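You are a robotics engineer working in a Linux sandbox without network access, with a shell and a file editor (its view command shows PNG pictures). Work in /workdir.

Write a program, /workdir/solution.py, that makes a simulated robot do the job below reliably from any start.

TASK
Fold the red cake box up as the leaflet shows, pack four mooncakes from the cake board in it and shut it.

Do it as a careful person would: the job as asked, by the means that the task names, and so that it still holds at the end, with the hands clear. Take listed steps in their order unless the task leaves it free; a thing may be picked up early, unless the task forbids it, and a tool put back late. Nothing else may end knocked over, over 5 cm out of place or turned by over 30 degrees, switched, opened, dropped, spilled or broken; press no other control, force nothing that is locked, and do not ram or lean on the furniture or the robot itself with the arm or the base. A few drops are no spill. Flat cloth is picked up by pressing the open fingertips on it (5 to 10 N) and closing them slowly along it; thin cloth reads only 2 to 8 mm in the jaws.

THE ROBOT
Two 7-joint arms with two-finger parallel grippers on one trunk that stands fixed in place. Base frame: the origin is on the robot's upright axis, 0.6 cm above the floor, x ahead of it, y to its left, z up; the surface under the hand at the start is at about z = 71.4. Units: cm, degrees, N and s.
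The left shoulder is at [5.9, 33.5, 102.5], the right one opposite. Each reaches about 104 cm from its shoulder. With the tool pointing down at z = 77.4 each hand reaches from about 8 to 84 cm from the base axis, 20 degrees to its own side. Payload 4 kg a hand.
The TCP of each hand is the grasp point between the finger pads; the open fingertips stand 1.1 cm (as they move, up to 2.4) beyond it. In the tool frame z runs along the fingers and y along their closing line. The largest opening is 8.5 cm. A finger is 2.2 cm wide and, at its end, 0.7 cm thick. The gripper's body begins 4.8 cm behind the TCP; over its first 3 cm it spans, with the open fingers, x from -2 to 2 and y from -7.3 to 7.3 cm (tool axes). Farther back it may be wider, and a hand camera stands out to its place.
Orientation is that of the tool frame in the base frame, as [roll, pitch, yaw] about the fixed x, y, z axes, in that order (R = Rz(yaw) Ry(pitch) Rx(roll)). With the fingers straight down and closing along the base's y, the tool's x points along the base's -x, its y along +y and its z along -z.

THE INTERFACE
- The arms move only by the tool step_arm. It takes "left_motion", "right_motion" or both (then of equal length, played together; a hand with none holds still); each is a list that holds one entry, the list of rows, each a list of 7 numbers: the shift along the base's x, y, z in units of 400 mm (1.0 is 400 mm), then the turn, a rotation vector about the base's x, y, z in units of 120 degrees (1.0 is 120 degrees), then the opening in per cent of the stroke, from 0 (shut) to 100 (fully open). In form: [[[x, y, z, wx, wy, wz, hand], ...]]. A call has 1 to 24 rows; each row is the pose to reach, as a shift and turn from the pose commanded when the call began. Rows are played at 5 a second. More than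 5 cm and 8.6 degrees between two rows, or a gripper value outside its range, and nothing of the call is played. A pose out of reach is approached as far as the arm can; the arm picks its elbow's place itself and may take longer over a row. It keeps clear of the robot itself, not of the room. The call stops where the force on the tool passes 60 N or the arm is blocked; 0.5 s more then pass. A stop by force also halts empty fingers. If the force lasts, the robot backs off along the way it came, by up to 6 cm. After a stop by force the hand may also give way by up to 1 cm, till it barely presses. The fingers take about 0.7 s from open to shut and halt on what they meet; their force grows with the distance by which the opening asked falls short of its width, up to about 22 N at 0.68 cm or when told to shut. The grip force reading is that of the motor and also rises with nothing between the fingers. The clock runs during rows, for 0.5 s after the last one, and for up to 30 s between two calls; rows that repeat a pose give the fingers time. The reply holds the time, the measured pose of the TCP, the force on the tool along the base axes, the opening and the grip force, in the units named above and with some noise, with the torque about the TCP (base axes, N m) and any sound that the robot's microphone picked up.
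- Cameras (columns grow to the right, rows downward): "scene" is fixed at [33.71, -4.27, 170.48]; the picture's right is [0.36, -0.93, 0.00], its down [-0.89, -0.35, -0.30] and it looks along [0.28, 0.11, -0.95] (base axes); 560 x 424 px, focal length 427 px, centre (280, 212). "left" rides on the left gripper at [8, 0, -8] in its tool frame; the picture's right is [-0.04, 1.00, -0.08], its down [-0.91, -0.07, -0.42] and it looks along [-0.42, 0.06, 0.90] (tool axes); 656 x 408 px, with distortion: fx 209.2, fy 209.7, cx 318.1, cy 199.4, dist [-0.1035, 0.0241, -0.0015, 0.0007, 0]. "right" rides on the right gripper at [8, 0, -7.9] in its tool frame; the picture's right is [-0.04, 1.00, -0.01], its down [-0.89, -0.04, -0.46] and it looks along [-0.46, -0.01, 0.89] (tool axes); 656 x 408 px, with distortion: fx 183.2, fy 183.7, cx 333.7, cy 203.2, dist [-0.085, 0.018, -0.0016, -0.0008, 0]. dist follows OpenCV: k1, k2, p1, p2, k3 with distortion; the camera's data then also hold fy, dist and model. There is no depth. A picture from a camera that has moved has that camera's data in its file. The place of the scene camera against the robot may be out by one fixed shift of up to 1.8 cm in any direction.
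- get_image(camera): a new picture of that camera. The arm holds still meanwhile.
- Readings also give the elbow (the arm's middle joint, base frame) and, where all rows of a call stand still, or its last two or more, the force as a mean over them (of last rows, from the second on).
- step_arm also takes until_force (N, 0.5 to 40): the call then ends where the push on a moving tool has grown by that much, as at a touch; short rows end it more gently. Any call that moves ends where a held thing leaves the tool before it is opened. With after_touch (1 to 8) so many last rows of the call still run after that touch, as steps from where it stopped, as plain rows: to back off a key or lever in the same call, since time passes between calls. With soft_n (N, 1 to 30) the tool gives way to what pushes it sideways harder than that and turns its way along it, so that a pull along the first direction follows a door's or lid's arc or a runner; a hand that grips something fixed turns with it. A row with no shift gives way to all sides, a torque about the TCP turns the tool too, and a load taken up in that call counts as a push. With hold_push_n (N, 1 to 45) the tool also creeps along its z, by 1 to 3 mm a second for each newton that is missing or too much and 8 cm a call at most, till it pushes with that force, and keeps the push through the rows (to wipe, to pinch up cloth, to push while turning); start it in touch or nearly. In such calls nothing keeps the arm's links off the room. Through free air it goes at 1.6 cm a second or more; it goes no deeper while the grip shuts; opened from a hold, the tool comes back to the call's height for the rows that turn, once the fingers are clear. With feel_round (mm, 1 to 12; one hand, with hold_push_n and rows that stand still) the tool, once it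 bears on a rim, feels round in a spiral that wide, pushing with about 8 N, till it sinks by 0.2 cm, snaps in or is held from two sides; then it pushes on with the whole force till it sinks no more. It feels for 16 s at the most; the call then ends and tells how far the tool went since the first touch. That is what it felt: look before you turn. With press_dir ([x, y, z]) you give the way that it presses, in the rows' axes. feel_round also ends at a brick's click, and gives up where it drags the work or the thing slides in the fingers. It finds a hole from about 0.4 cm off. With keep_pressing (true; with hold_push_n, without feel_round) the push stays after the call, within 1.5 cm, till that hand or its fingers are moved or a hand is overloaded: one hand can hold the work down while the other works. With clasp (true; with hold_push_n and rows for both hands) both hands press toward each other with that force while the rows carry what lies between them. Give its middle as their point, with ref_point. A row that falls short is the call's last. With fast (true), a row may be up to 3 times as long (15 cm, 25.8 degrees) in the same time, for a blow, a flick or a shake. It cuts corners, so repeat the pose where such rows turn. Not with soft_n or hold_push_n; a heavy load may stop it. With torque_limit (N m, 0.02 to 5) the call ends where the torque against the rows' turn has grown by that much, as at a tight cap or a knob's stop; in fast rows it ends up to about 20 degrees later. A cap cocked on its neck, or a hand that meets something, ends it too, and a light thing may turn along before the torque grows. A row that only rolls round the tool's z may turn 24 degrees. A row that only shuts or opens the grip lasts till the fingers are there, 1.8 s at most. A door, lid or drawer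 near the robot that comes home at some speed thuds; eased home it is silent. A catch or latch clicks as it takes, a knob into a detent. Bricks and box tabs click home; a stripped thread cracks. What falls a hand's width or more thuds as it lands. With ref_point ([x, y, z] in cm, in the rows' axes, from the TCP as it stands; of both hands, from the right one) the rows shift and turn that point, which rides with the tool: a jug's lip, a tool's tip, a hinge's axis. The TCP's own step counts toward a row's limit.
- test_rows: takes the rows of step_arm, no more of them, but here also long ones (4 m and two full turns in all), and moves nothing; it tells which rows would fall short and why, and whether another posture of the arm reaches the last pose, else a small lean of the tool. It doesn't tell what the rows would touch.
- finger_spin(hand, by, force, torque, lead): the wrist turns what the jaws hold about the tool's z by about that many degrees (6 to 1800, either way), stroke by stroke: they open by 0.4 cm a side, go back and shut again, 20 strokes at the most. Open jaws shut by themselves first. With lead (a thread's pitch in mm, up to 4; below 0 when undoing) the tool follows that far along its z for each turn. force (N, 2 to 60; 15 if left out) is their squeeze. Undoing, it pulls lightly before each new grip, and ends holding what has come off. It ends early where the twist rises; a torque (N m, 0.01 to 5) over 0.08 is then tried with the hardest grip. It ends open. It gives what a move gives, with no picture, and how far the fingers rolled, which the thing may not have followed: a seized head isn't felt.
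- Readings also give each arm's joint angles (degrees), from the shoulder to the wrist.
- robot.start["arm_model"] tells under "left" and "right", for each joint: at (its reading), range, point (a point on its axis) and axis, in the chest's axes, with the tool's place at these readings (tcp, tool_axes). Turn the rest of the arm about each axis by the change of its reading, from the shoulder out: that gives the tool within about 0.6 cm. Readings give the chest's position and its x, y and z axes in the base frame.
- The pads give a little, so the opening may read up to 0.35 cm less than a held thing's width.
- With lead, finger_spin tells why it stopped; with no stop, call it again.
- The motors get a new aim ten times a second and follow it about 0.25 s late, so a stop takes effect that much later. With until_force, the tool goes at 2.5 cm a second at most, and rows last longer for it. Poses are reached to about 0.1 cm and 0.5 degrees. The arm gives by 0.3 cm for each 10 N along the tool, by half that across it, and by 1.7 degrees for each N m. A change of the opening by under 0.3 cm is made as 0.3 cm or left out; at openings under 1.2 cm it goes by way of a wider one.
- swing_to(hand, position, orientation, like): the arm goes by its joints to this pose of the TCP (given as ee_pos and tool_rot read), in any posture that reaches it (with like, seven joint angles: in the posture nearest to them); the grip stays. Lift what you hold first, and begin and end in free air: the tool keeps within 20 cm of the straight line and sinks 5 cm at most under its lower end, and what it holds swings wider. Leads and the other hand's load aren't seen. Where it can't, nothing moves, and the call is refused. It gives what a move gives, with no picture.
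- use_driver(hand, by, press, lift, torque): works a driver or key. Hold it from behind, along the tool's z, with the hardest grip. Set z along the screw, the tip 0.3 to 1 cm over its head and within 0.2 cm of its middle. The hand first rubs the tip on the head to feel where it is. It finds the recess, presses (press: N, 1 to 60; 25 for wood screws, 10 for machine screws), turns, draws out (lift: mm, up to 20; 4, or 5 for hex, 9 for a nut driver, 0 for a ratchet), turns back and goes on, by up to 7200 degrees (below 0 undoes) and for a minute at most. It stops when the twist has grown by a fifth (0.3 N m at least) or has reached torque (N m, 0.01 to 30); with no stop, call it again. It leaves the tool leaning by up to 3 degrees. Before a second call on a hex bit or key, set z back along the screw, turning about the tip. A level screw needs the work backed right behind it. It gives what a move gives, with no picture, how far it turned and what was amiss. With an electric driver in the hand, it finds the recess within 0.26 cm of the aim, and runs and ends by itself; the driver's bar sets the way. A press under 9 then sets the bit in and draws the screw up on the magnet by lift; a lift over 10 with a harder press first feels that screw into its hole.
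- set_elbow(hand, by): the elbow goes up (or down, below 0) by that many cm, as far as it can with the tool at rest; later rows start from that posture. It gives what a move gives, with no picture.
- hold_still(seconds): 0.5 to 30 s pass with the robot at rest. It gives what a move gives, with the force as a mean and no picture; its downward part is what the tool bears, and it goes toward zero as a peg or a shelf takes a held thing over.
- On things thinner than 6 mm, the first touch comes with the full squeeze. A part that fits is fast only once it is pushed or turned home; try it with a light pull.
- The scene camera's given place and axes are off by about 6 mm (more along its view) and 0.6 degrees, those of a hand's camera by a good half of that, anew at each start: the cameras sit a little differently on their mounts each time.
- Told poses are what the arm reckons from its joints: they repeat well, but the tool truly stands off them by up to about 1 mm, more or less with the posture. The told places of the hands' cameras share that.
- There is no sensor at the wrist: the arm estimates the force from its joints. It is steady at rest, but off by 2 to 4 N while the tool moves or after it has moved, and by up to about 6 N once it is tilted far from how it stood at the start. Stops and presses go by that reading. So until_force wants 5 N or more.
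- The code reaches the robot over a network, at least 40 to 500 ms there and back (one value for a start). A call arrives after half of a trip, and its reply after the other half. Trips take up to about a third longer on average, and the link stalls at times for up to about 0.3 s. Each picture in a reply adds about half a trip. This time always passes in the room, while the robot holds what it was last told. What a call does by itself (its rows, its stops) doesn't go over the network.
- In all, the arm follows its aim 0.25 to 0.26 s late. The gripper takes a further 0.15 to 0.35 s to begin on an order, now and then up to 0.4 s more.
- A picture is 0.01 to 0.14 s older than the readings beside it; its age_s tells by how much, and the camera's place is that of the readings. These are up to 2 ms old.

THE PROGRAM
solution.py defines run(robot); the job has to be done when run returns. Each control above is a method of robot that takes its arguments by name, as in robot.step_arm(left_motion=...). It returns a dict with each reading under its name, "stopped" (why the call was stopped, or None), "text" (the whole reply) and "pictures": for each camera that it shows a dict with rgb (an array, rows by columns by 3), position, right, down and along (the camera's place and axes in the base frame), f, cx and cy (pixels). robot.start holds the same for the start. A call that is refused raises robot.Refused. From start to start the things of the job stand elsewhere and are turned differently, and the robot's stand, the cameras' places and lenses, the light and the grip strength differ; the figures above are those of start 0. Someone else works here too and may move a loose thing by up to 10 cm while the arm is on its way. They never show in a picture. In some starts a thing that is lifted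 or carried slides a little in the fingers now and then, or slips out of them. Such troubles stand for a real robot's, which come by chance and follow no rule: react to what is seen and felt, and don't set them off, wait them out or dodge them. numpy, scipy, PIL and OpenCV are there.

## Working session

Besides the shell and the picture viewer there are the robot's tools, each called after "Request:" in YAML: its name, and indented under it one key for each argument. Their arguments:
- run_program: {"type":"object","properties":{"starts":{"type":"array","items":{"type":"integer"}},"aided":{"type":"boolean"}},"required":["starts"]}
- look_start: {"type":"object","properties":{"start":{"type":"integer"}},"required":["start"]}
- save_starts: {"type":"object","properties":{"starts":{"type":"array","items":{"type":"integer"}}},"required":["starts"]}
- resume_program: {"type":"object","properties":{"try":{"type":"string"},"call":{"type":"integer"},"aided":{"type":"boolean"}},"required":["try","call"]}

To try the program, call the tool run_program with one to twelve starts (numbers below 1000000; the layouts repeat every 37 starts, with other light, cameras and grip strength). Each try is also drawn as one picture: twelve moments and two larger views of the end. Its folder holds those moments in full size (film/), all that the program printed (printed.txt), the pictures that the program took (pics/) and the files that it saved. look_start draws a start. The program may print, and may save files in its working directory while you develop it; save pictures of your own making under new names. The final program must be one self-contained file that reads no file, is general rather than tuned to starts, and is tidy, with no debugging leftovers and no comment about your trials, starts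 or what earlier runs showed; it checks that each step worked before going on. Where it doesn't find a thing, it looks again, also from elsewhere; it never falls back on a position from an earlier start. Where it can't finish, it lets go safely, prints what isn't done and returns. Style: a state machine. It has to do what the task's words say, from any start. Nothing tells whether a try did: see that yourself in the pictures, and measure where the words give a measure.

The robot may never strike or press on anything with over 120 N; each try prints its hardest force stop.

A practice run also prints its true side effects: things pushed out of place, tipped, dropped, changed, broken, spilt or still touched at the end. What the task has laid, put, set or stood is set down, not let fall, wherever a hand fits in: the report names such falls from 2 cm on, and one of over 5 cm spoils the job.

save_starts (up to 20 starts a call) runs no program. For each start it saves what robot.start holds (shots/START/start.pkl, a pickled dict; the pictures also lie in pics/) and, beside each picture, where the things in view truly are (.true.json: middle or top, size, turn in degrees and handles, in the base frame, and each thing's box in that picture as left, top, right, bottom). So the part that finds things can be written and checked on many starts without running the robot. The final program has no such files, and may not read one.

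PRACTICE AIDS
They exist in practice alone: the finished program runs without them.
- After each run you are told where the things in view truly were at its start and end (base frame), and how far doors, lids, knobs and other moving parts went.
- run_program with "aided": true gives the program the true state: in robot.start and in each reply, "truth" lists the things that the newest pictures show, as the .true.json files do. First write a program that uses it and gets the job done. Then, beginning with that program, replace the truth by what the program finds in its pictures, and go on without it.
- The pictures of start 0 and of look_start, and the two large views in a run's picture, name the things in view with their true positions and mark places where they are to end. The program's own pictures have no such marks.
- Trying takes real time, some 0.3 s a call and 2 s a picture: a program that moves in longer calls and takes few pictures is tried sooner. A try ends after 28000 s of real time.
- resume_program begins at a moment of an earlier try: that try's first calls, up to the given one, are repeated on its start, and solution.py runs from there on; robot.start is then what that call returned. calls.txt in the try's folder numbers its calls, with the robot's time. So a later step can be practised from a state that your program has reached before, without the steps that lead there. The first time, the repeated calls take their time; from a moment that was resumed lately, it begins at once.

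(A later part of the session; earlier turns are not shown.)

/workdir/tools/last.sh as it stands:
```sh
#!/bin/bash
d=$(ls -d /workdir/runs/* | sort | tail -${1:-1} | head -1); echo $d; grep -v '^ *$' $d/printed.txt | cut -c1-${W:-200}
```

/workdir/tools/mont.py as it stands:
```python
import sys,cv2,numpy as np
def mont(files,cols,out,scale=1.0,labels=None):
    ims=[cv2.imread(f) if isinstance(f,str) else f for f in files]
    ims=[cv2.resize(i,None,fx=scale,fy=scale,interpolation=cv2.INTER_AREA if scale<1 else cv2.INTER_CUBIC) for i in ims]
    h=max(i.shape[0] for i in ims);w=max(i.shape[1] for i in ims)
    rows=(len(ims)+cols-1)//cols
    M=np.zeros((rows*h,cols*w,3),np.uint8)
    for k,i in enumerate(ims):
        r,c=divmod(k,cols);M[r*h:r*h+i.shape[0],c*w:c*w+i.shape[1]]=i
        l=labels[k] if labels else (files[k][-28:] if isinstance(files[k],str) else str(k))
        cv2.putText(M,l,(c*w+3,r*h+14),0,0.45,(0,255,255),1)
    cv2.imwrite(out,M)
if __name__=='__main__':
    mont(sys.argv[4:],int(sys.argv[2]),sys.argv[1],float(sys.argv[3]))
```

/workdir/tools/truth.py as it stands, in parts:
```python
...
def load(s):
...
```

```bash
cd /workdir && cat dev/lib.py && cat dev/s1.py && cat dev/mks.sh dev/mk.sh
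```

```text
import numpy as np, cv2, time, pickle, os, sys
from scipy.spatial.transform import Rotation as Rot
np.set_printoptions(precision=2, suppress=True, linewidth=200)
A = lambda *a: np.array(a, float)
def unit(v):
    v = np.asarray(v, float); return v / np.linalg.norm(v)
def rot(axis, deg):
    return Rot.from_rotvec(unit(axis) * np.radians(deg)).as_matrix()
def tool(z, x=None, y=None):
    z = unit(z)
    if x is not None:
        x = np.asarray(x, float); x = unit(x - z * (x @ z)); y = np.cross(z, x)
    else:
        y = np.asarray(y, float); y = unit(y - z * (y @ z)); x = np.cross(y, z)
    return np.column_stack([x, y, z])
X, Y, Z = np.eye(3)
class Bot:
    def __init__(s, robot):
        s.r = robot; s.last = robot.start; s.cmd = {}; s.n = 0
        for h in ('left', 'right'):
            s.cmd[h] = [*s.meas(h), min(100, s.last[h + '_finger_gap'] / 8.5 * 100)]
            if s.cmd[h][2] < 6: s.cmd[h][2] = 0
        s.th = {}; s.shown = {}
        s.take(robot.start)
    def take(s, rep):
        if rep.get('truth'):
            t = rep['truth']
            if isinstance(t, dict):
                t = t.get('things', t)
            s.cakes = []
            for k in t:
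                if k['name'] == 'mooncake': s.cakes.append(k)
                else: s.th[k['name'].replace('red cake box ', '')] = k
    def meas(s, h):
        return A(*s.last[h + '_ee_pos']), Rot.from_euler('xyz', s.last[h + '_tool_rot'], degrees=True).as_matrix()
    def force(s, h): return A(*s.last[h + '_contact_force'])
    def sync(s, h): s.cmd[h][:2] = s.meas(h)
    def pic(s, cam):
        rep = s.r.get_image(camera=cam); s.n += 1; s.take(rep)
        return rep['pictures'][cam]
    def interp(s, h, wps, step=4.0, dstep=8.0, n=None):
        p, R, g = s.cmd[h]; out = []
        for w in wps:
            q = p if w[0] is None else np.asarray(w[0], float)
            S = R if len(w) < 2 or w[1] is None else w[1]
            gg = g if len(w) < 3 or w[2] is None else w[2]
            rv = Rot.from_matrix(S @ R.T).as_rotvec()
            k = n or max(1, int(np.ceil(max(np.linalg.norm(q - p) / step, np.degrees(np.linalg.norm(rv)) / dstep) - 1e-6)))
            for i in range(1, k + 1):
                out.append((p + (q - p) * i / k, Rot.from_rotvec(rv * i / k).as_matrix() @ R, gg))
            p, R, g = q, S, gg
        return out
    def play(s, paths, **kw):
        n = max(len(v) for v in paths.values())
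        paths = {h: v + [v[-1]] * (n - len(v)) for h, v in paths.items()}
        for i in range(0, n, 24):
            args = {}
            for h, v in paths.items():
                p, R, g = s.cmd[h]
                args[h + '_motion'] = [[[*((q - p) / 40).tolist(), *(np.degrees(Rot.from_matrix(S @ R.T).as_rotvec()) / 120).tolist(), float(gg)] for q, S, gg in v[i:i + 24]]]
            s.last = s.r.step_arm(**args, **kw); s.n += 1; s.take(s.last); sound(s)
            for h, v in paths.items():
                s.cmd[h] = list(v[i:i + 24][-1])
                if s.last['stopped'] or 'hold_push_n' in kw or 'soft_n' in kw: s.sync(h)
            if s.last['stopped']:
                print('  call', s.n, 'stopped:', s.last['stopped']); return False
        return True
    def go(s, h, *wps, step=4.0, dstep=8.0, **kw):
        return s.play({h: s.interp(h, wps, step, dstep)}, **kw)
    def swing(s, h, p, R, like=None):
        kw = {} if like is None else {'like': [float(a) for a in like]}
        s.last = s.r.swing_to(hand=h, position=[float(a) for a in p], orientation=Rot.from_matrix(R).as_euler('xyz', degrees=True).tolist(), **kw); s.n += 1
        s.sync(h)
    def show(s, h, tag='', full=False):
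        p, R = s.meas(h)
        print(f'[{s.n}] {tag} {h[0]} err', p - s.cmd[h][0], 'r %.1f' % np.degrees(Rot.from_matrix(R @ s.cmd[h][1].T).magnitude()), 'F', s.force(h), 'gap', s.last[h + '_finger_gap'], s.last[h + '_grip_force'], *(('p', p, 'q', np.round(s.last[h + '_joint angles']).astype(int), 'el', s.last[h + '_elbow']) if full else ()))
    def box(s):
        b = s.th['red cake box']
        yaw = b['yaw']
        if 'left side' in s.th and 'right side' in s.th:
            v = A(*s.th['right side']['pivot']) - A(*s.th['left side']['pivot']); yaw = np.degrees(np.arctan2(v[1], v[0]))
        return A(*b['centre']), rot(Z, yaw)
    def state(s, tag='', cam='scene'):
        old = s.th; s.th = {}
        s.pic(cam); b = s.th.get('red cake box', {})
        if tag is not None: print(f'[{s.n}]', tag, 'BOX', b.get('centre'), b.get('yaw'), b.get('tilt') or '', ' '.join(f"{''.join(w[0] for w in k.split()).upper()}={v['now']:.0f}" for k, v in sorted(s.th.items()) if 'now' in v and abs(v['now'] - s.shown.get(k, 0)) > 0.6 and not s.shown.update({k: v['now']})))
        s.th = {**old, **s.th}
def ext(g):
    return 1.13 + np.sqrt(5.749 ** 2 - (g / 2 - 0.55) ** 2) - 4.4
def pct(g): return float(np.clip(g / 8.5 * 100, 0, 100))

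def run(robot):
    try:
        main(robot)
    except SystemExit:
        pass
    finally:
        print(' ' * 3000)
PIV = {'left side': (-7.65, 0), 'right side': (7.65, 0), 'front wall': (0, -8.15), 'back wall': (0, 8.15)}
def boxframe(b, zt):
    m = [(0, 0)]; w = [b.th['red cake box']['centre'][:2]]
    for k, v in PIV.items():
        if k in b.th: m.append(v); w.append(b.th[k]['pivot'][:2])
    m = np.array(m, float); w = np.array(w); mc = m - m.mean(0); wc = w - w.mean(0)
    a = np.arctan2((mc[:, 0] * wc[:, 1] - mc[:, 1] * wc[:, 0]).sum(), (mc * wc).sum())
    RB = rot(Z, np.degrees(a)); o = A(*w.mean(0), zt) - RB @ A(*m.mean(0), 0)
    return (lambda x, y, z: o + RB @ A(x, y, z)), RB[:, 0], RB[:, 1]
S2 = ((None,), (None,))
OTHER = {'left': 'right', 'right': 'left'}
def tip(p, R, g=0.0):
    return (np.asarray(p, float) - R[:, 2] * ext(g), R, pct(g))
def lean(R, toward, deg):
    return rot(np.cross(Z, toward), deg) @ R if deg else R
def chk(b, h, tol=0.5):
    p, R = b.meas(h)
    if np.linalg.norm(p - b.cmd[h][0]) > tol or Rot.from_matrix(R @ b.cmd[h][1].T).magnitude() > 0.04 or b.last['stopped']:
        b.show(h, 'NOT REACHED', True); print([l for l in b.last['text'].split('\n') if not l.startswith(('left_', 'right_', 'chest', 'time'))])
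        for dz in (0, 2, -2):
            r = b.r.test_rows(**{h + '_motion': [[[0, 0, dz / 40, 0, 0, 0, b.cmd[h][2]]]]}); print({k: v for k, v in r.items() if k not in ('pictures', 'truth')})
        b.show(OTHER[h], 'other', True)
        raise SystemExit
def elbow(b, h, by=20):
    b.last = b.r.set_elbow(hand=h, by=by); b.n += 1
def sound(b):
    t = [l for l in b.last['text'].split('\n') if 'sound' in l or 'click' in l or 'hear' in l]
    if t: print('   SOUND', t)
def wait(b, s):
    b.last = b.r.hold_still(seconds=s); b.n += 1; sound(b)
def frame(b, zt):
    b.state(None)
    return boxframe(b, zt)
def hold(b, hd, p, R, up=3):
    q, S, g = b.cmd[hd]
    if q[2] < p[2] + 3: b.go(hd, (q + (1.6 + up) * Z,), step=1)
    b.go(hd, tip(p + up * Z, R)); chk(b, hd)
    b.go(hd, tip(p + 1 * Z, R), tip(p - 1.3 * Z, R), step=0.6)
def e(a): return A(np.cos(np.radians(a)), np.sin(np.radians(a)))
zt = 71.46
class Held:
    def __init__(s, b, hd, x, y, Rf, up=8):
        s.b, s.hd = b, hd
        s.W0, s.ex, s.ey = frame(b, zt); R = Rf(s.ex, s.ey); p = s.W0(x, y, 0)
        b.go(hd, tip(p + up * Z, R)); chk(b, hd)
        b.go(hd, tip(p + 1 * Z, R), step=1.5); s.t0 = s.tip()
        b.go(hd, tip(p - 1.5 * Z, R), step=0.6)
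    def tip(s):
        p, R = s.b.meas(s.hd); return p + R[:, 2] * ext(0)
    def W(s, x, y, z): return s.W0(x, y, z) + (s.tip() - s.t0) * A(1, 1, 0)
    def off(s, up=9): s.b.go(s.hd, (s.b.cmd[s.hd][0] + (up + 1.5) * Z,), step=1.5)
def lift(b, k, wk, hinge, U, L, Rw, top, pull):
    sx = np.sign(Rw[:, 0] @ U); H = k.W(*hinge, 0); hd = k.hd
    def P(u, z): return tip(H + u * U + z * Z + sx * 1.1 * Rw[:, 0], Rw)
    def corner():
        p, R = b.meas(wk); c = p + R[:, 2] * ext(0) - sx * 1.1 * R[:, 0] - H; return A(c @ U, c[2])
    b.go(wk, P(L + .8, 9), P(L + .8, 1)); chk(b, wk); b.go(wk, P(L + .8, -0.25), step=0.5); H[2] += corner()[1]
    b.go(wk, P(L + .8, -0.1), P(L, -0.1), step=0.5); h0 = b.cmd[hd][0]
    b.play({wk: b.interp(wk, [P(L - 1.7, -0.1)], n=5), hd: b.interp(hd, [(h0 + pull * U,)], n=5)}); c = corner(); b.show(wk, c); b.show(hd)
    def arc1(th): return P(*(A(c[0] - L, 0.15) + L * e(th) - 0.15 * e(th + 90) + A(0.08, 0.05) * (min(th / 4, 4) * e(th + 90) - np.interp(th, [30, 50], [21, 16]) * e(th))))
    b.go(wk, *[arc1(t) for t in range(0, top + 1, 4)], *S2, *S2, step=0.5); b.show(wk, corner())
    b.play({wk: b.interp(wk, [P(L + 1, L * e(top)[1])], n=6), hd: b.interp(hd, [(h0,)], n=3)}); b.go(wk, P(L + 1.2, 0.3), step=1); b.state('rest', cam=wk)
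def side(b, sg):
    wk = 'left' if sg < 0 else 'right'; hd = OTHER[wk]
    W, ex, ey = frame(b, zt); U = sg * ex; Rw = tool(-Z, x=-U)
    b.go(wk, tip(W(sg * 16, 0, 9), Rw)); chk(b, wk)
    k = Held(b, hd, 0, 0, lambda ex, ey: lean(tool(-Z, x=-ey), -sg * ex, 25))
    lift(b, k, wk, (sg * 7.65, 0), U, 4.35, Rw, 48, 0.5)
    H = k.W(sg * 7.65, 0, 0)
    def P(u, z, t=0):
        R = lean(Rw, U, t); return tip(H + u * U + z * Z - 1.1 * R[:, 0], R)
    def arc(th): return P(*(A(0, .15) + 3.6 * e(th) - .15 * e(th + 90)), np.interp(th, [50, 95], [0, 20]))
    b.go(wk, P(4.0, 0.3), *[arc(t) for t in np.linspace(15, 162, 24)], step=0.7); wait(b, 6); b.show(wk)
    b.go(wk, arc(125), arc(100), arc(80), arc(65), P(7, 9), step=1.5); b.state('released', cam=wk)
    k.off()
def ears(b, sg):
    wk = 'left' if sg < 0 else 'right'; hd = OTHER[wk]
    W, ex, ey = frame(b, zt); U = sg * ex; R = tool(-Z, x=-ey)
    b.go(wk, tip(W(sg * 15, 0, 9), R)); chk(b, wk)
    for sy in (-1, 1):
        k = Held(b, hd, 0, -4 * sy, lambda ex, ey: lean(tool(-Z, x=-ey), -sg * ex, 25), 3)
        Hh = k.W(sg * 7.65, sy * 7.83, 0)
        def E(th, z=1.2):
            t = np.radians(th); er = sy * ey * np.cos(t) - U * np.sin(t); en = -sy * ey * np.sin(t) - U * np.cos(t)
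            return tip(Hh + 3.9 * er - 1.3 * en + z * Z, R)
        b.go(wk, E(-60, 7)); chk(b, wk); b.go(wk, E(-60), step=1.5); chk(b, wk)
        b.go(wk, *[E(t) for t in range(-48, 161, 8)]); b.show(wk); b.state('bent', cam=wk); wait(b, 3)
        b.go(wk, E(135), E(110), E(90), E(70), E(60), E(60, 7), E(-60, 7)); b.state('rel', cam=wk)
        if sy > 0:
            b.go(wk, tip(k.W(sg * 11.5, 3, 7), R), tip(k.W(sg * 11.5, 3, 2.5), R), tip(k.W(sg * 8.8, 3, 2.5), R), *S2, step=1); b.show(wk); b.state('square', cam=wk)
            b.go(wk, tip(k.W(sg * 11.5, 3, 2.5), R), tip(k.W(sg * 14, 3, 9), R), step=1); b.state('rel', cam=wk)
        k.off(3 if sy < 0 else 9)
def front(b):
    wk, hd = 'left', 'right'
    W, ex, ey = frame(b, zt); Rw = tool(-Z, x=-ey); U = -ey
    b.go(wk, tip(W(-15, -18, 9), Rw))
    k = Held(b, hd, 0, 2, lambda ex, ey: lean(lean(tool(-Z, x=-ex), ex, 8), ey, 20))
    lift(b, k, wk, (0, -12.9), U, 4.2, Rw, 56, 0.9)
    H = k.W(0, -8.15, 0)
    def P(u, z, t=0):
        R = lean(Rw, U, t); return tip(H + u * U + z * Z + 1.1 * R[:, 0], R)
    def curl(a): return P(*(A(0, 0.1) + 4.32 * e(a) + .69 * e(2 * a) + 2.7 * e(3 * a + 12)), min(20, a * 1.5))
    b.go(wk, P(8.5, 0.3), *[curl(a) for a in np.arange(0, 41, 2)], step=0.7); wait(b, 2)
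    b.go(wk, curl(30), curl(20), P(9, 3, 10), P(8, 0.6, 10), step=1); b.state('rest', cam=wk)
    b.go(wk, P(6, 0.7, 15), P(4.7, 0.8, 18), *[P(*(3.4 * e(t)), np.interp(t, [15, 30, 55, 85], [20, 30, 25, 0])) for t in range(18, 91, 8)], step=0.7); b.show(wk); wait(b, 3)
    b.go(wk, P(4, 3), P(6, 5), P(6, 11)); b.state('rest', cam=wk)
    k.off(3)
def roll(b):
    wk, hd = 'left', 'right'
    k = Held(b, hd, 0, 2, lambda ex, ey: lean(lean(tool(-Z, x=-ex), ex, 8), ey, 20), 3); ex, ey = k.ex, k.ey
    Rw = tool(-Z, x=ex)
    def G(yi, z, g, t=0):
        R = lean(Rw, -ey, t); return tip(k.W(-2.5, yi, z) + R[:, 1] * g / 2, R, g)
    b.go(wk, G(-14.5, 11, 3, 20)); chk(b, wk)
    b.go(wk, G(-14.5, 5.8, 3, 20), step=1.5)
    b.go(wk, G(-11, 6.5, 3, 20), G(-8.5, 6.6, 3, 20), G(-7, 6.3, 3, 20), G(-6.0, 5.7, 3, 20), G(-5.6, 5.0, 3, 20), G(-5.4, 4.3, 3.3, 20), G(-5.2, 3.6, 3.5, 20), step=1)
    for a in ((-5.2, 3.6, 3.5, 20), (-5.0, 2.8, 3.7, 18), (-4.8, 2, 3.7, 14), (-4.8, 1.0, 3.7, 5), (-5.7, 0.9, 2.7), (-6.4, 0.8, 2.0), (-6.9, 0.7, 1.5), (-7.3, 0.6, 1.0), (-7.8, 0.5, 0), (-7.6, 0.4, 0)):
        b.go(wk, G(*a), *S2, step=0.5); b.show(wk, a); b.state(cam=wk)
        if (b.meas(wk)[0] - b.cmd[wk][0])[2] > 1.6: raise SystemExit
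    b.go(wk, G(-6.3, 1.0, 3), *S2, *S2); b.state('open', cam=wk)
    b.go(wk, G(-6.3, 8, 3)); k.off(); b.state('up', cam=wk)
STAGES = [lambda b: side(b, -1), lambda b: side(b, 1), lambda b: ears(b, 1), lambda b: ears(b, -1), front, roll]
def main(robot):
    b = Bot(robot)
    for i, f in enumerate(STAGES):
        if FROM <= i <= TO:
            print('=== stage', i, 'after call', b.n); f(b)
    print('=== end', b.n)
#!/bin/bash
cd /workdir; f=$1; t=$2; shift; shift; cat dev/lib.py "$@" > solution.py; echo "FROM, TO = $f, $t" >> solution.py; python3 -m py_compile solution.py
#!/bin/bash
cd /workdir; cat dev/lib.py "$@" > solution.py; python3 -m py_compile solution.py
```

```bash
cd /workdir && ls runs | tail -5 && tools/last.sh && tail -5 runs/030_start33/calls.txt && cat tools/cam.py tools/truth.py && ls runs/030_start33 runs/030_start33/*
```

```text
026_start35
027_start35
028_start33
029_start33
030_start33
/workdir/runs/030_start33
=== stage 5 after call 0
[8] (-5.2, 3.6, 3.5, 20) l err [-0.02 -0.03  0.28] r 0.3 F [-4.4 -1.9 10.5] gap 3.64 2.5
[9]  BOX [49.1, 6.1, 71.7] -89.0  FW=91 IW=114 LBE=90 LFE=93 LS=91 RBE=91 RFE=92 RS=90 WT=13
[10] (-5.0, 2.8, 3.7, 18) l err [-0.12 -0.04  0.62] r 0.2 F [-6.1  1.8 16.5] gap 3.67 5.3
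[11]  BOX [49.1, 6.1, 71.7] -89.0  IW=129 WT=12
[12] (-4.8, 2, 3.7, 14) l err [-0.28 -0.06  0.86] r 0.4 F [-8.2  0.8 23.3] gap 3.74 7.9
[13]  BOX [49.1, 6.1, 71.7] -89.0  IW=139 LFE=90 RFE=90
[14] (-4.8, 1.0, 3.7, 5) l err [-0.19 -0.1   1.25] r 0.7 F [-10.    2.6  29.2] gap 3.89 13.5
[15]  BOX [49.2, 6.1, 71.7] -89.0  
[16] (-5.7, 0.9, 2.7) l err [-0.15 -0.09  1.  ] r 0.8 F [-10.1   3.9  25.3] gap 2.99 16.1
[17]  BOX [49.2, 6.1, 71.7] -89.0  IW=122 WT=54
   SOUND ['heard: click, click']
[18] (-6.4, 0.8, 2.0) l err [-0.05 -0.09  1.1 ] r 0.3 F [-7.   3.7 25.2] gap 2.41 30.6
[19]  BOX [49.2, 6.1, 71.7] -89.0  IW=87 WT=94
  call 20 stopped: stopped in row 3 (left hand): the held thing left the tool; the commanded pose is now the measured one
[20] (-6.9, 0.7, 1.5) l err [0. 0. 0.] r 0.0 F [-0.4 -1.9  2.2] gap 1.58 0.5
[21]  BOX [49.3, 6.1, 71.7] -89.0  FW=89 IW=88 LFE=90 WT=91
[22] (-7.3, 0.6, 1.0) l err [-0.02  0.    0.05] r 0.3 F [-2.2 -1.6  1.2] gap 1.04 1.4
[23]  BOX [49.3, 6.1, 71.7] -89.0  IW=89 WT=91
[24] (-7.8, 0.5, 0) l err [-0.04 -0.02  0.17] r 0.3 F [-3.6 -1.7  5.7] gap 0.94 69.6
[25]  BOX [49.4, 6.1, 71.7] -89.0  FW=90 IW=90
[26] (-7.6, 0.4, 0) l err [-0.1  -0.03  0.26] r 0.3 F [-5.4 -1.1  8.1] gap 0.94 69.3
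[27]  BOX [49.6, 6.1, 71.7] -89.0  
[29] open BOX [49.5, 6.2, 71.7] -89.0  FW=89 WT=88
[32] up BOX [49.5, 6.1, 71.7] -89.0  
=== end 32
156 277.2 s step_arm
157 277.4 s get_image
158 278.7 s step_arm
159 280.8 s step_arm
160 281.0 s get_image
import json,cv2,numpy as np
def loadpic(f):
    c=json.load(open(f.replace('.png','.json')))
    for k in ('position','right','down','along','dist'):
        if k in c: c[k]=np.array(c[k],float)
    c['rgb']=cv2.imread(f)[:,:,::-1].copy()
    return c
def project(c,P):
    d=np.asarray(P,float)-c['position']
    z=d@c['along'];z=np.where(z<1e-3,np.nan,z)
    x=d@c['right']/z;y=d@c['down']/z
    if 'dist' in c:
        k1,k2,p1,p2,k3=c['dist'];r=x*x+y*y;k=1+r*(k1+r*(k2+r*k3))
        x,y=x*k+2*p1*x*y+p2*(r+2*x*x),y*k+p1*(r+2*y*y)+2*p2*x*y
    return np.stack([x*c['f']+c['cx'],y*c.get('fy',c['f'])+c['cy']],-1)
def ray(c,uv):
    uv=np.asarray(uv,float).reshape(-1,1,2)
    K=np.array([[c['f'],0,c['cx']],[0,c.get('fy',c['f']),c['cy']],[0,0,1]])
    n=cv2.undistortPointsIter(uv,K,c.get('dist',np.zeros(5)),None,None,(3,50,1e-9)).reshape(-1,2) if hasattr(cv2,'undistortPointsIter') else cv2.undistortPoints(uv,K,c.get('dist',np.zeros(5))).reshape(-1,2)
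    return c['along']+n[:,:1]*c['right']+n[:,1:]*c['down']
def onplane(c,uv,z):
    d=ray(c,uv);return c['position']+d*((z-c['position'][2])/d[:,2:])
def ortho(c,o,ex,ey,xr,yr,res):
    xs=np.arange(xr[0],xr[1],1/res);ys=np.arange(yr[1],yr[0],-1/res)
    P=np.asarray(o,float)+xs[None,:,None]*np.asarray(ex,float)+ys[:,None,None]*np.asarray(ey,float)
    uv=np.nan_to_num(project(c,P),nan=-99).astype(np.float32)
    return cv2.remap(c['rgb'],uv[...,0]-.5,uv[...,1]-.5,cv2.INTER_CUBIC)[:,:,::-1].copy()
def grid(im,xr,yr,res,step=1,lab=2):
    o=im.copy()
    for x in np.arange(np.ceil(xr[0]/step)*step,xr[1],step):
        u=int(round((x-xr[0])*res));cv2.line(o,(u,0),(u,im.shape[0]),(255,255,255),1)
    for y in np.arange(np.ceil(yr[0]/step)*step,yr[1],step):
        v=int(round((yr[1]-y)*res));cv2.line(o,(0,v),(im.shape[1],v),(255,255,255),1)
    im=cv2.addWeighted(im,.8,o,.2,0)
    for x in np.arange(np.ceil(xr[0]/lab)*lab,xr[1],lab): cv2.putText(im,'%d'%x,(int((x-xr[0])*res),12),0,.4,(255,0,0),1)
    for y in np.arange(np.ceil(yr[0]/lab)*lab,yr[1],lab): cv2.putText(im,'%d'%y,(0,int((yr[1]-y)*res)),0,.4,(255,0,0),1)
    return im
import json
def load(s):
    th={};cakes=[]
    for c in ['scene','left','right']:
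        for t in json.load(open(f'/workdir/shots/{s}/pics/000_{c}.true.json'))['things']:
            if t['name']=='mooncake':
                if t['centre'] not in [k['centre'] for k in cakes]: cakes.append(t)
            else: th[t['name']]=t
    return th,cakes
runs/030_start33/calls.txt
runs/030_start33/film.png
runs/030_start33/printed.txt
runs/030_start33/solution.py

runs/030_start33:
calls.txt
film
film.png
pics
printed.txt
solution.py

runs/030_start33/film:
00_0s.png
01_21s.png
02_45s.png
03_65s.png
04_89s.png
05_113s.png
06_127s.png
07_151s.png
08_181s.png
09_219s.png
10_246s.png
11_281s.png

runs/030_start33/pics:
158_scene.json
158_scene.png
167_left.json
167_left.png
169_left.json
169_left.png
171_left.json
171_left.png
173_left.json
173_left.png
175_left.json
175_left.png
177_left.json
177_left.png
179_left.json
179_left.png
181_left.json
181_left.png
184_left.json
184_left.png
186_left.json
186_left.png
188_left.json
188_left.png
191_left.json
191_left.png
```

View /workdir/runs/030_start33/film.png

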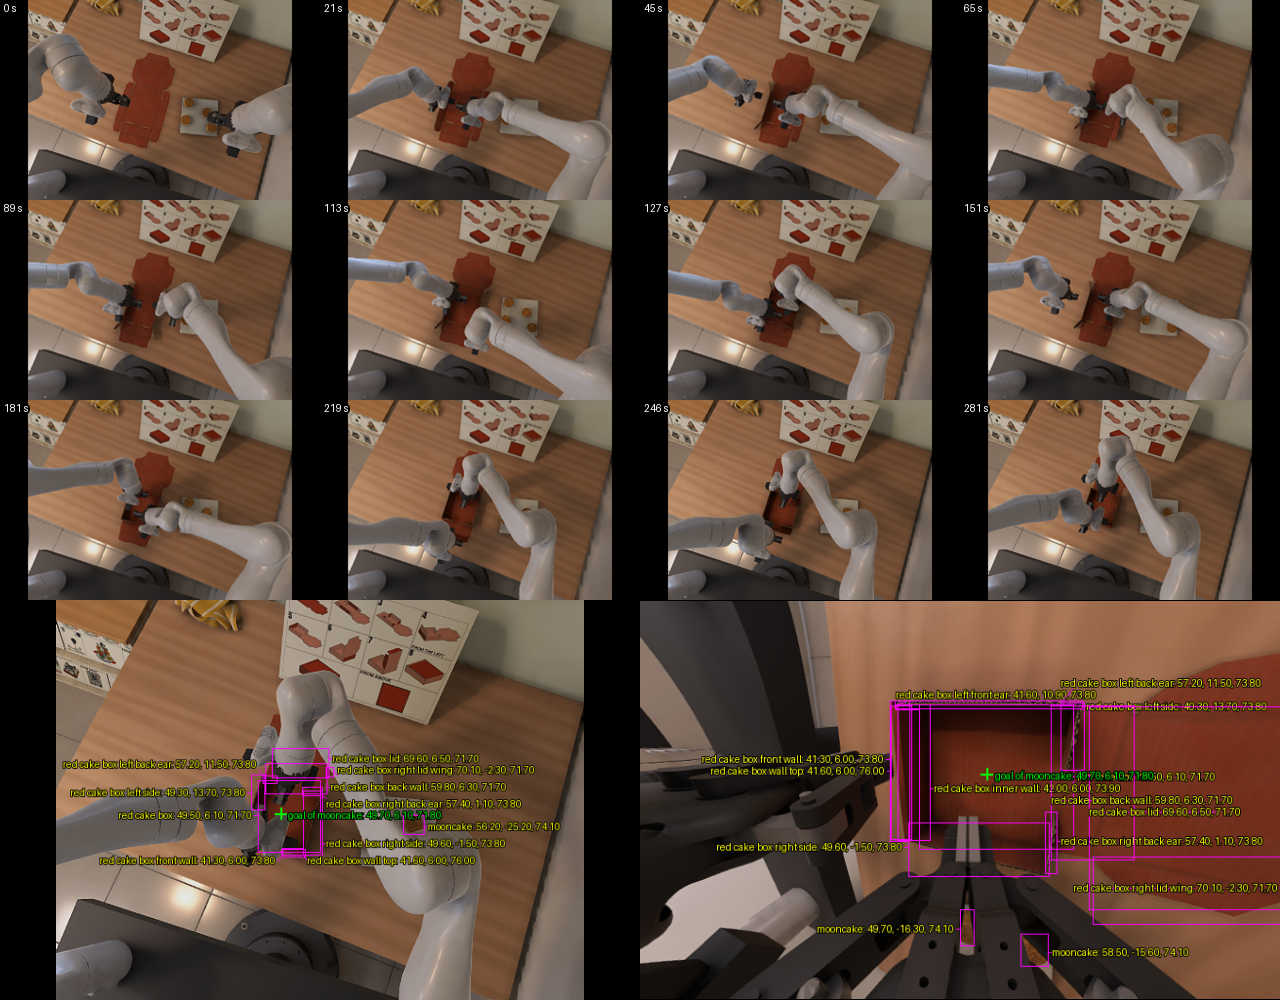

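View /workdir/runs/030_start33/pics/191_left.png

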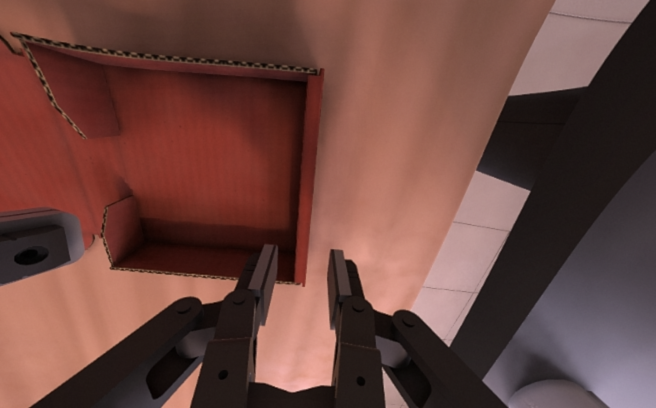

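```bash
cd /workdir && cat shots/33/pics/000_scene.true.json | python3 -c "
import json,sys
d=json.load(sys.stdin)
print({k:v for k,v in d.items() if k!='things'})
for t in d['things']: print(t)
"; ls v | head -80
```

```text
{'time_s': 0.0}
{'name': 'red cake box', 'centre': [48.4, 5.7, 71.7], 'size': [15.3, 16.3, 0.3], 'yaw': -88.0, 'tilt': 0, 'foot_top_z': [71.5, 71.8], 'box': [201, 194, 283, 277]}
{'name': 'mooncake', 'centre': [49.7, -16.3, 74.1], 'size': [4.8, 4.8, 2.7], 'yaw': 116.0, 'tilt': 0, 'foot_top_z': [72.7, 75.4], 'box': [324, 244, 345, 266]}
{'name': 'red cake box inside', 'top': [48.5, 5.7, 71.8], 'size': [12.6, 12.6], 'yaw': -88.0}
{'name': 'mooncake', 'centre': [58.5, -15.6, 74.1], 'size': [4.8, 4.8, 2.7], 'yaw': -158.0, 'tilt': 0, 'foot_top_z': [72.7, 75.4], 'box': [331, 207, 352, 228]}
{'name': 'mooncake', 'centre': [49.7, -29.2, 74.1], 'size': [4.8, 4.8, 2.7], 'yaw': 38.0, 'tilt': 0, 'foot_top_z': [72.7, 75.4], 'box': [378, 261, 401, 282]}
{'name': 'mooncake', 'centre': [56.2, -25.2, 74.1], 'size': [4.8, 4.8, 2.7], 'yaw': -35.0, 'tilt': 0, 'foot_top_z': [72.7, 75.4], 'box': [368, 228, 390, 250]}
{'name': 'red cake box left side', 'centre': [48.1, 15.5, 71.7], 'moves': 'turns', 'axis': [1.0, 0.03, 0.0], 'pivot': [48.2, 13.3, 71.7], 'now': 0.0, 'shut_open': [90.0, 0.0], 'box': [184, 191, 221, 258]}
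{'name': 'red cake box left front ear', 'centre': [37.6, 15.2, 71.7], 'handles': [[35.5, 14.2, 71.7]], 'moves': 'turns', 'axis': [-0.03, 1.0, 0.0], 'pivot': [40.3, 15.3, 71.7], 'now': -0.0, 'shut_open': [90.0, 0.0], 'box': [180, 254, 200, 281]}
{'name': 'red cake box front wall', 'centre': [38.0, 5.4, 71.7], 'moves': 'turns', 'axis': [-0.03, 1.0, 0.0], 'pivot': [40.2, 5.5, 71.7], 'now': -0.0, 'shut_open': [90.0, 0.0], 'box': [195, 259, 264, 295]}
{'name': 'cake board', 'centre': [53.7, -22.5, 72.1], 'size': [17.9, 17.9, 1.2], 'yaw': 101.0, 'tilt': 0, 'foot_top_z': [71.5, 72.7], 'box': [323, 206, 404, 289]}
{'name': 'red cake box wall top', 'centre': [35.6, 5.3, 71.7], 'moves': 'turns', 'axis': [-0.03, 1.0, 0.0], 'pivot': [35.9, 5.3, 71.7], 'now': -0.0, 'shut_open': [90.0, 0.0], 'box': [196, 278, 258, 297]}
{'name': 'red cake box inner wall', 'centre': [33.1, 5.3, 71.7], 'handles': [[31.8, 5.2, 71.7]], 'moves': 'turns', 'axis': [-0.03, 1.0, 0.0], 'pivot': [35.2, 5.3, 71.7], 'now': 0.0, 'shut_open': [90.0, 0.0], 'box': [192, 281, 257, 315]}
{'name': 'red cake box left back ear', 'centre': [58.4, 15.7, 71.7], 'handles': [[60.2, 14.9, 71.7]], 'moves': 'turns', 'axis': [0.03, -1.0, 0.0], 'pivot': [55.9, 15.8, 71.7], 'now': 0.0, 'shut_open': [90.0, 0.0], 'box': [205, 173, 226, 195]}
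{'name': 'red cake box back wall', 'centre': [58.7, 6.0, 71.7], 'moves': 'turns', 'axis': [0.03, -1.0, 0.0], 'pivot': [56.5, 5.9, 71.7], 'now': -0.0, 'shut_open': [90.0, 0.0], 'box': [222, 178, 287, 210]}
{'name': 'red cake box right side', 'centre': [48.6, -4.1, 71.7], 'moves': 'turns', 'axis': [-1.0, -0.03, 0.0], 'pivot': [48.6, -2.0, 71.7], 'now': 0.0, 'shut_open': [90.0, 0.0], 'box': [265, 211, 299, 280]}
{'name': 'red cake box right front ear', 'centre': [38.1, -4.4, 71.7], 'handles': [[36.0, -4.0, 71.7]], 'moves': 'turns', 'axis': [-0.03, 1.0, 0.0], 'pivot': [40.8, -4.4, 71.7], 'now': -0.0, 'shut_open': [90.0, 0.0], 'box': [259, 276, 281, 303]}
a.png
b.png
```

```bash
cd /workdir && python3 - <<'E'
import json,sys
sys.path.insert(0,'tools')
from truth import load
th,c=load(33)
for k,v in th.items():
    if any(w in k for w in ('lid','leaflet','back wall')): print(v)
E
ls runs; ls runs/003*/pics | head -30
```

```text
{'name': 'red cake box back wall', 'centre': [58.7, 6.0, 71.7], 'moves': 'turns', 'axis': [0.03, -1.0, 0.0], 'pivot': [56.5, 5.9, 71.7], 'now': -0.0, 'shut_open': [90.0, 0.0], 'box': [445, 175, 513, 193]}
003_start0
004_start33
005_start33
006_start33
007_start33
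008_start33
009_start7
010_start33
011_start33
012_start33
013_start33
014_start33
015_start33
016_start33
017_start33
018_start33
019_start33
020_start33
021_start33
022_start33
023_start33
024_start33
025_start25
025_start3
025_start35
025_start6
026_start35
027_start35
028_start33
029_start33
030_start33
000_left.json
000_left.png
000_right.json
000_right.png
000_scene.json
000_scene.png
002_left.json
002_left.png
004_left.json
004_left.png
007_left.json
007_left.png
009_left.json
009_left.png
013_right.json
013_right.png
015_right.json
015_right.png
017_right.json
017_right.png
```

```bash
cd /workdir && python3 tools/mont.py v/a.png 3 0.6 runs/003_start0/pics/00[2479]_left.png runs/003_start0/pics/01[357]_right.png
```

```text
(no output)
```

View /workdir/v/a.png

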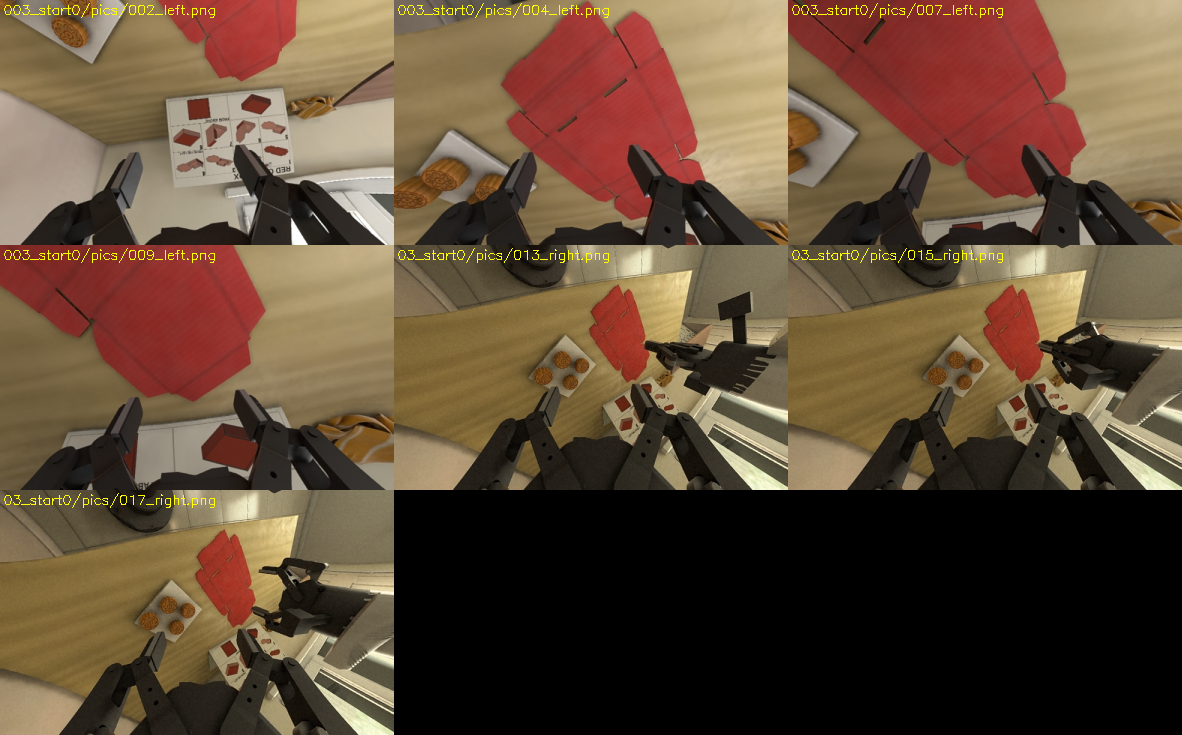

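```bash
cd /workdir && python3 - <<'E'
import cv2
a=cv2.imread('runs/003_start0/pics/002_left.png')[140:320,265:500]
a=cv2.rotate(cv2.resize(a,None,fx=3.2,fy=3.2,interpolation=cv2.INTER_CUBIC),cv2.ROTATE_180)
b=cv2.imread('runs/030_start33/film/11_281s.png');print(b.shape)
b=cv2.imread('shots/33/pics/000_scene.png')[0:140,230:450]
b=cv2.resize(b,(int(220*576/140),576),interpolation=cv2.INTER_CUBIC)
cv2.imwrite('v/a.png',cv2.hconcat([a,b]))
E
```

```text
(400, 640, 3)
```

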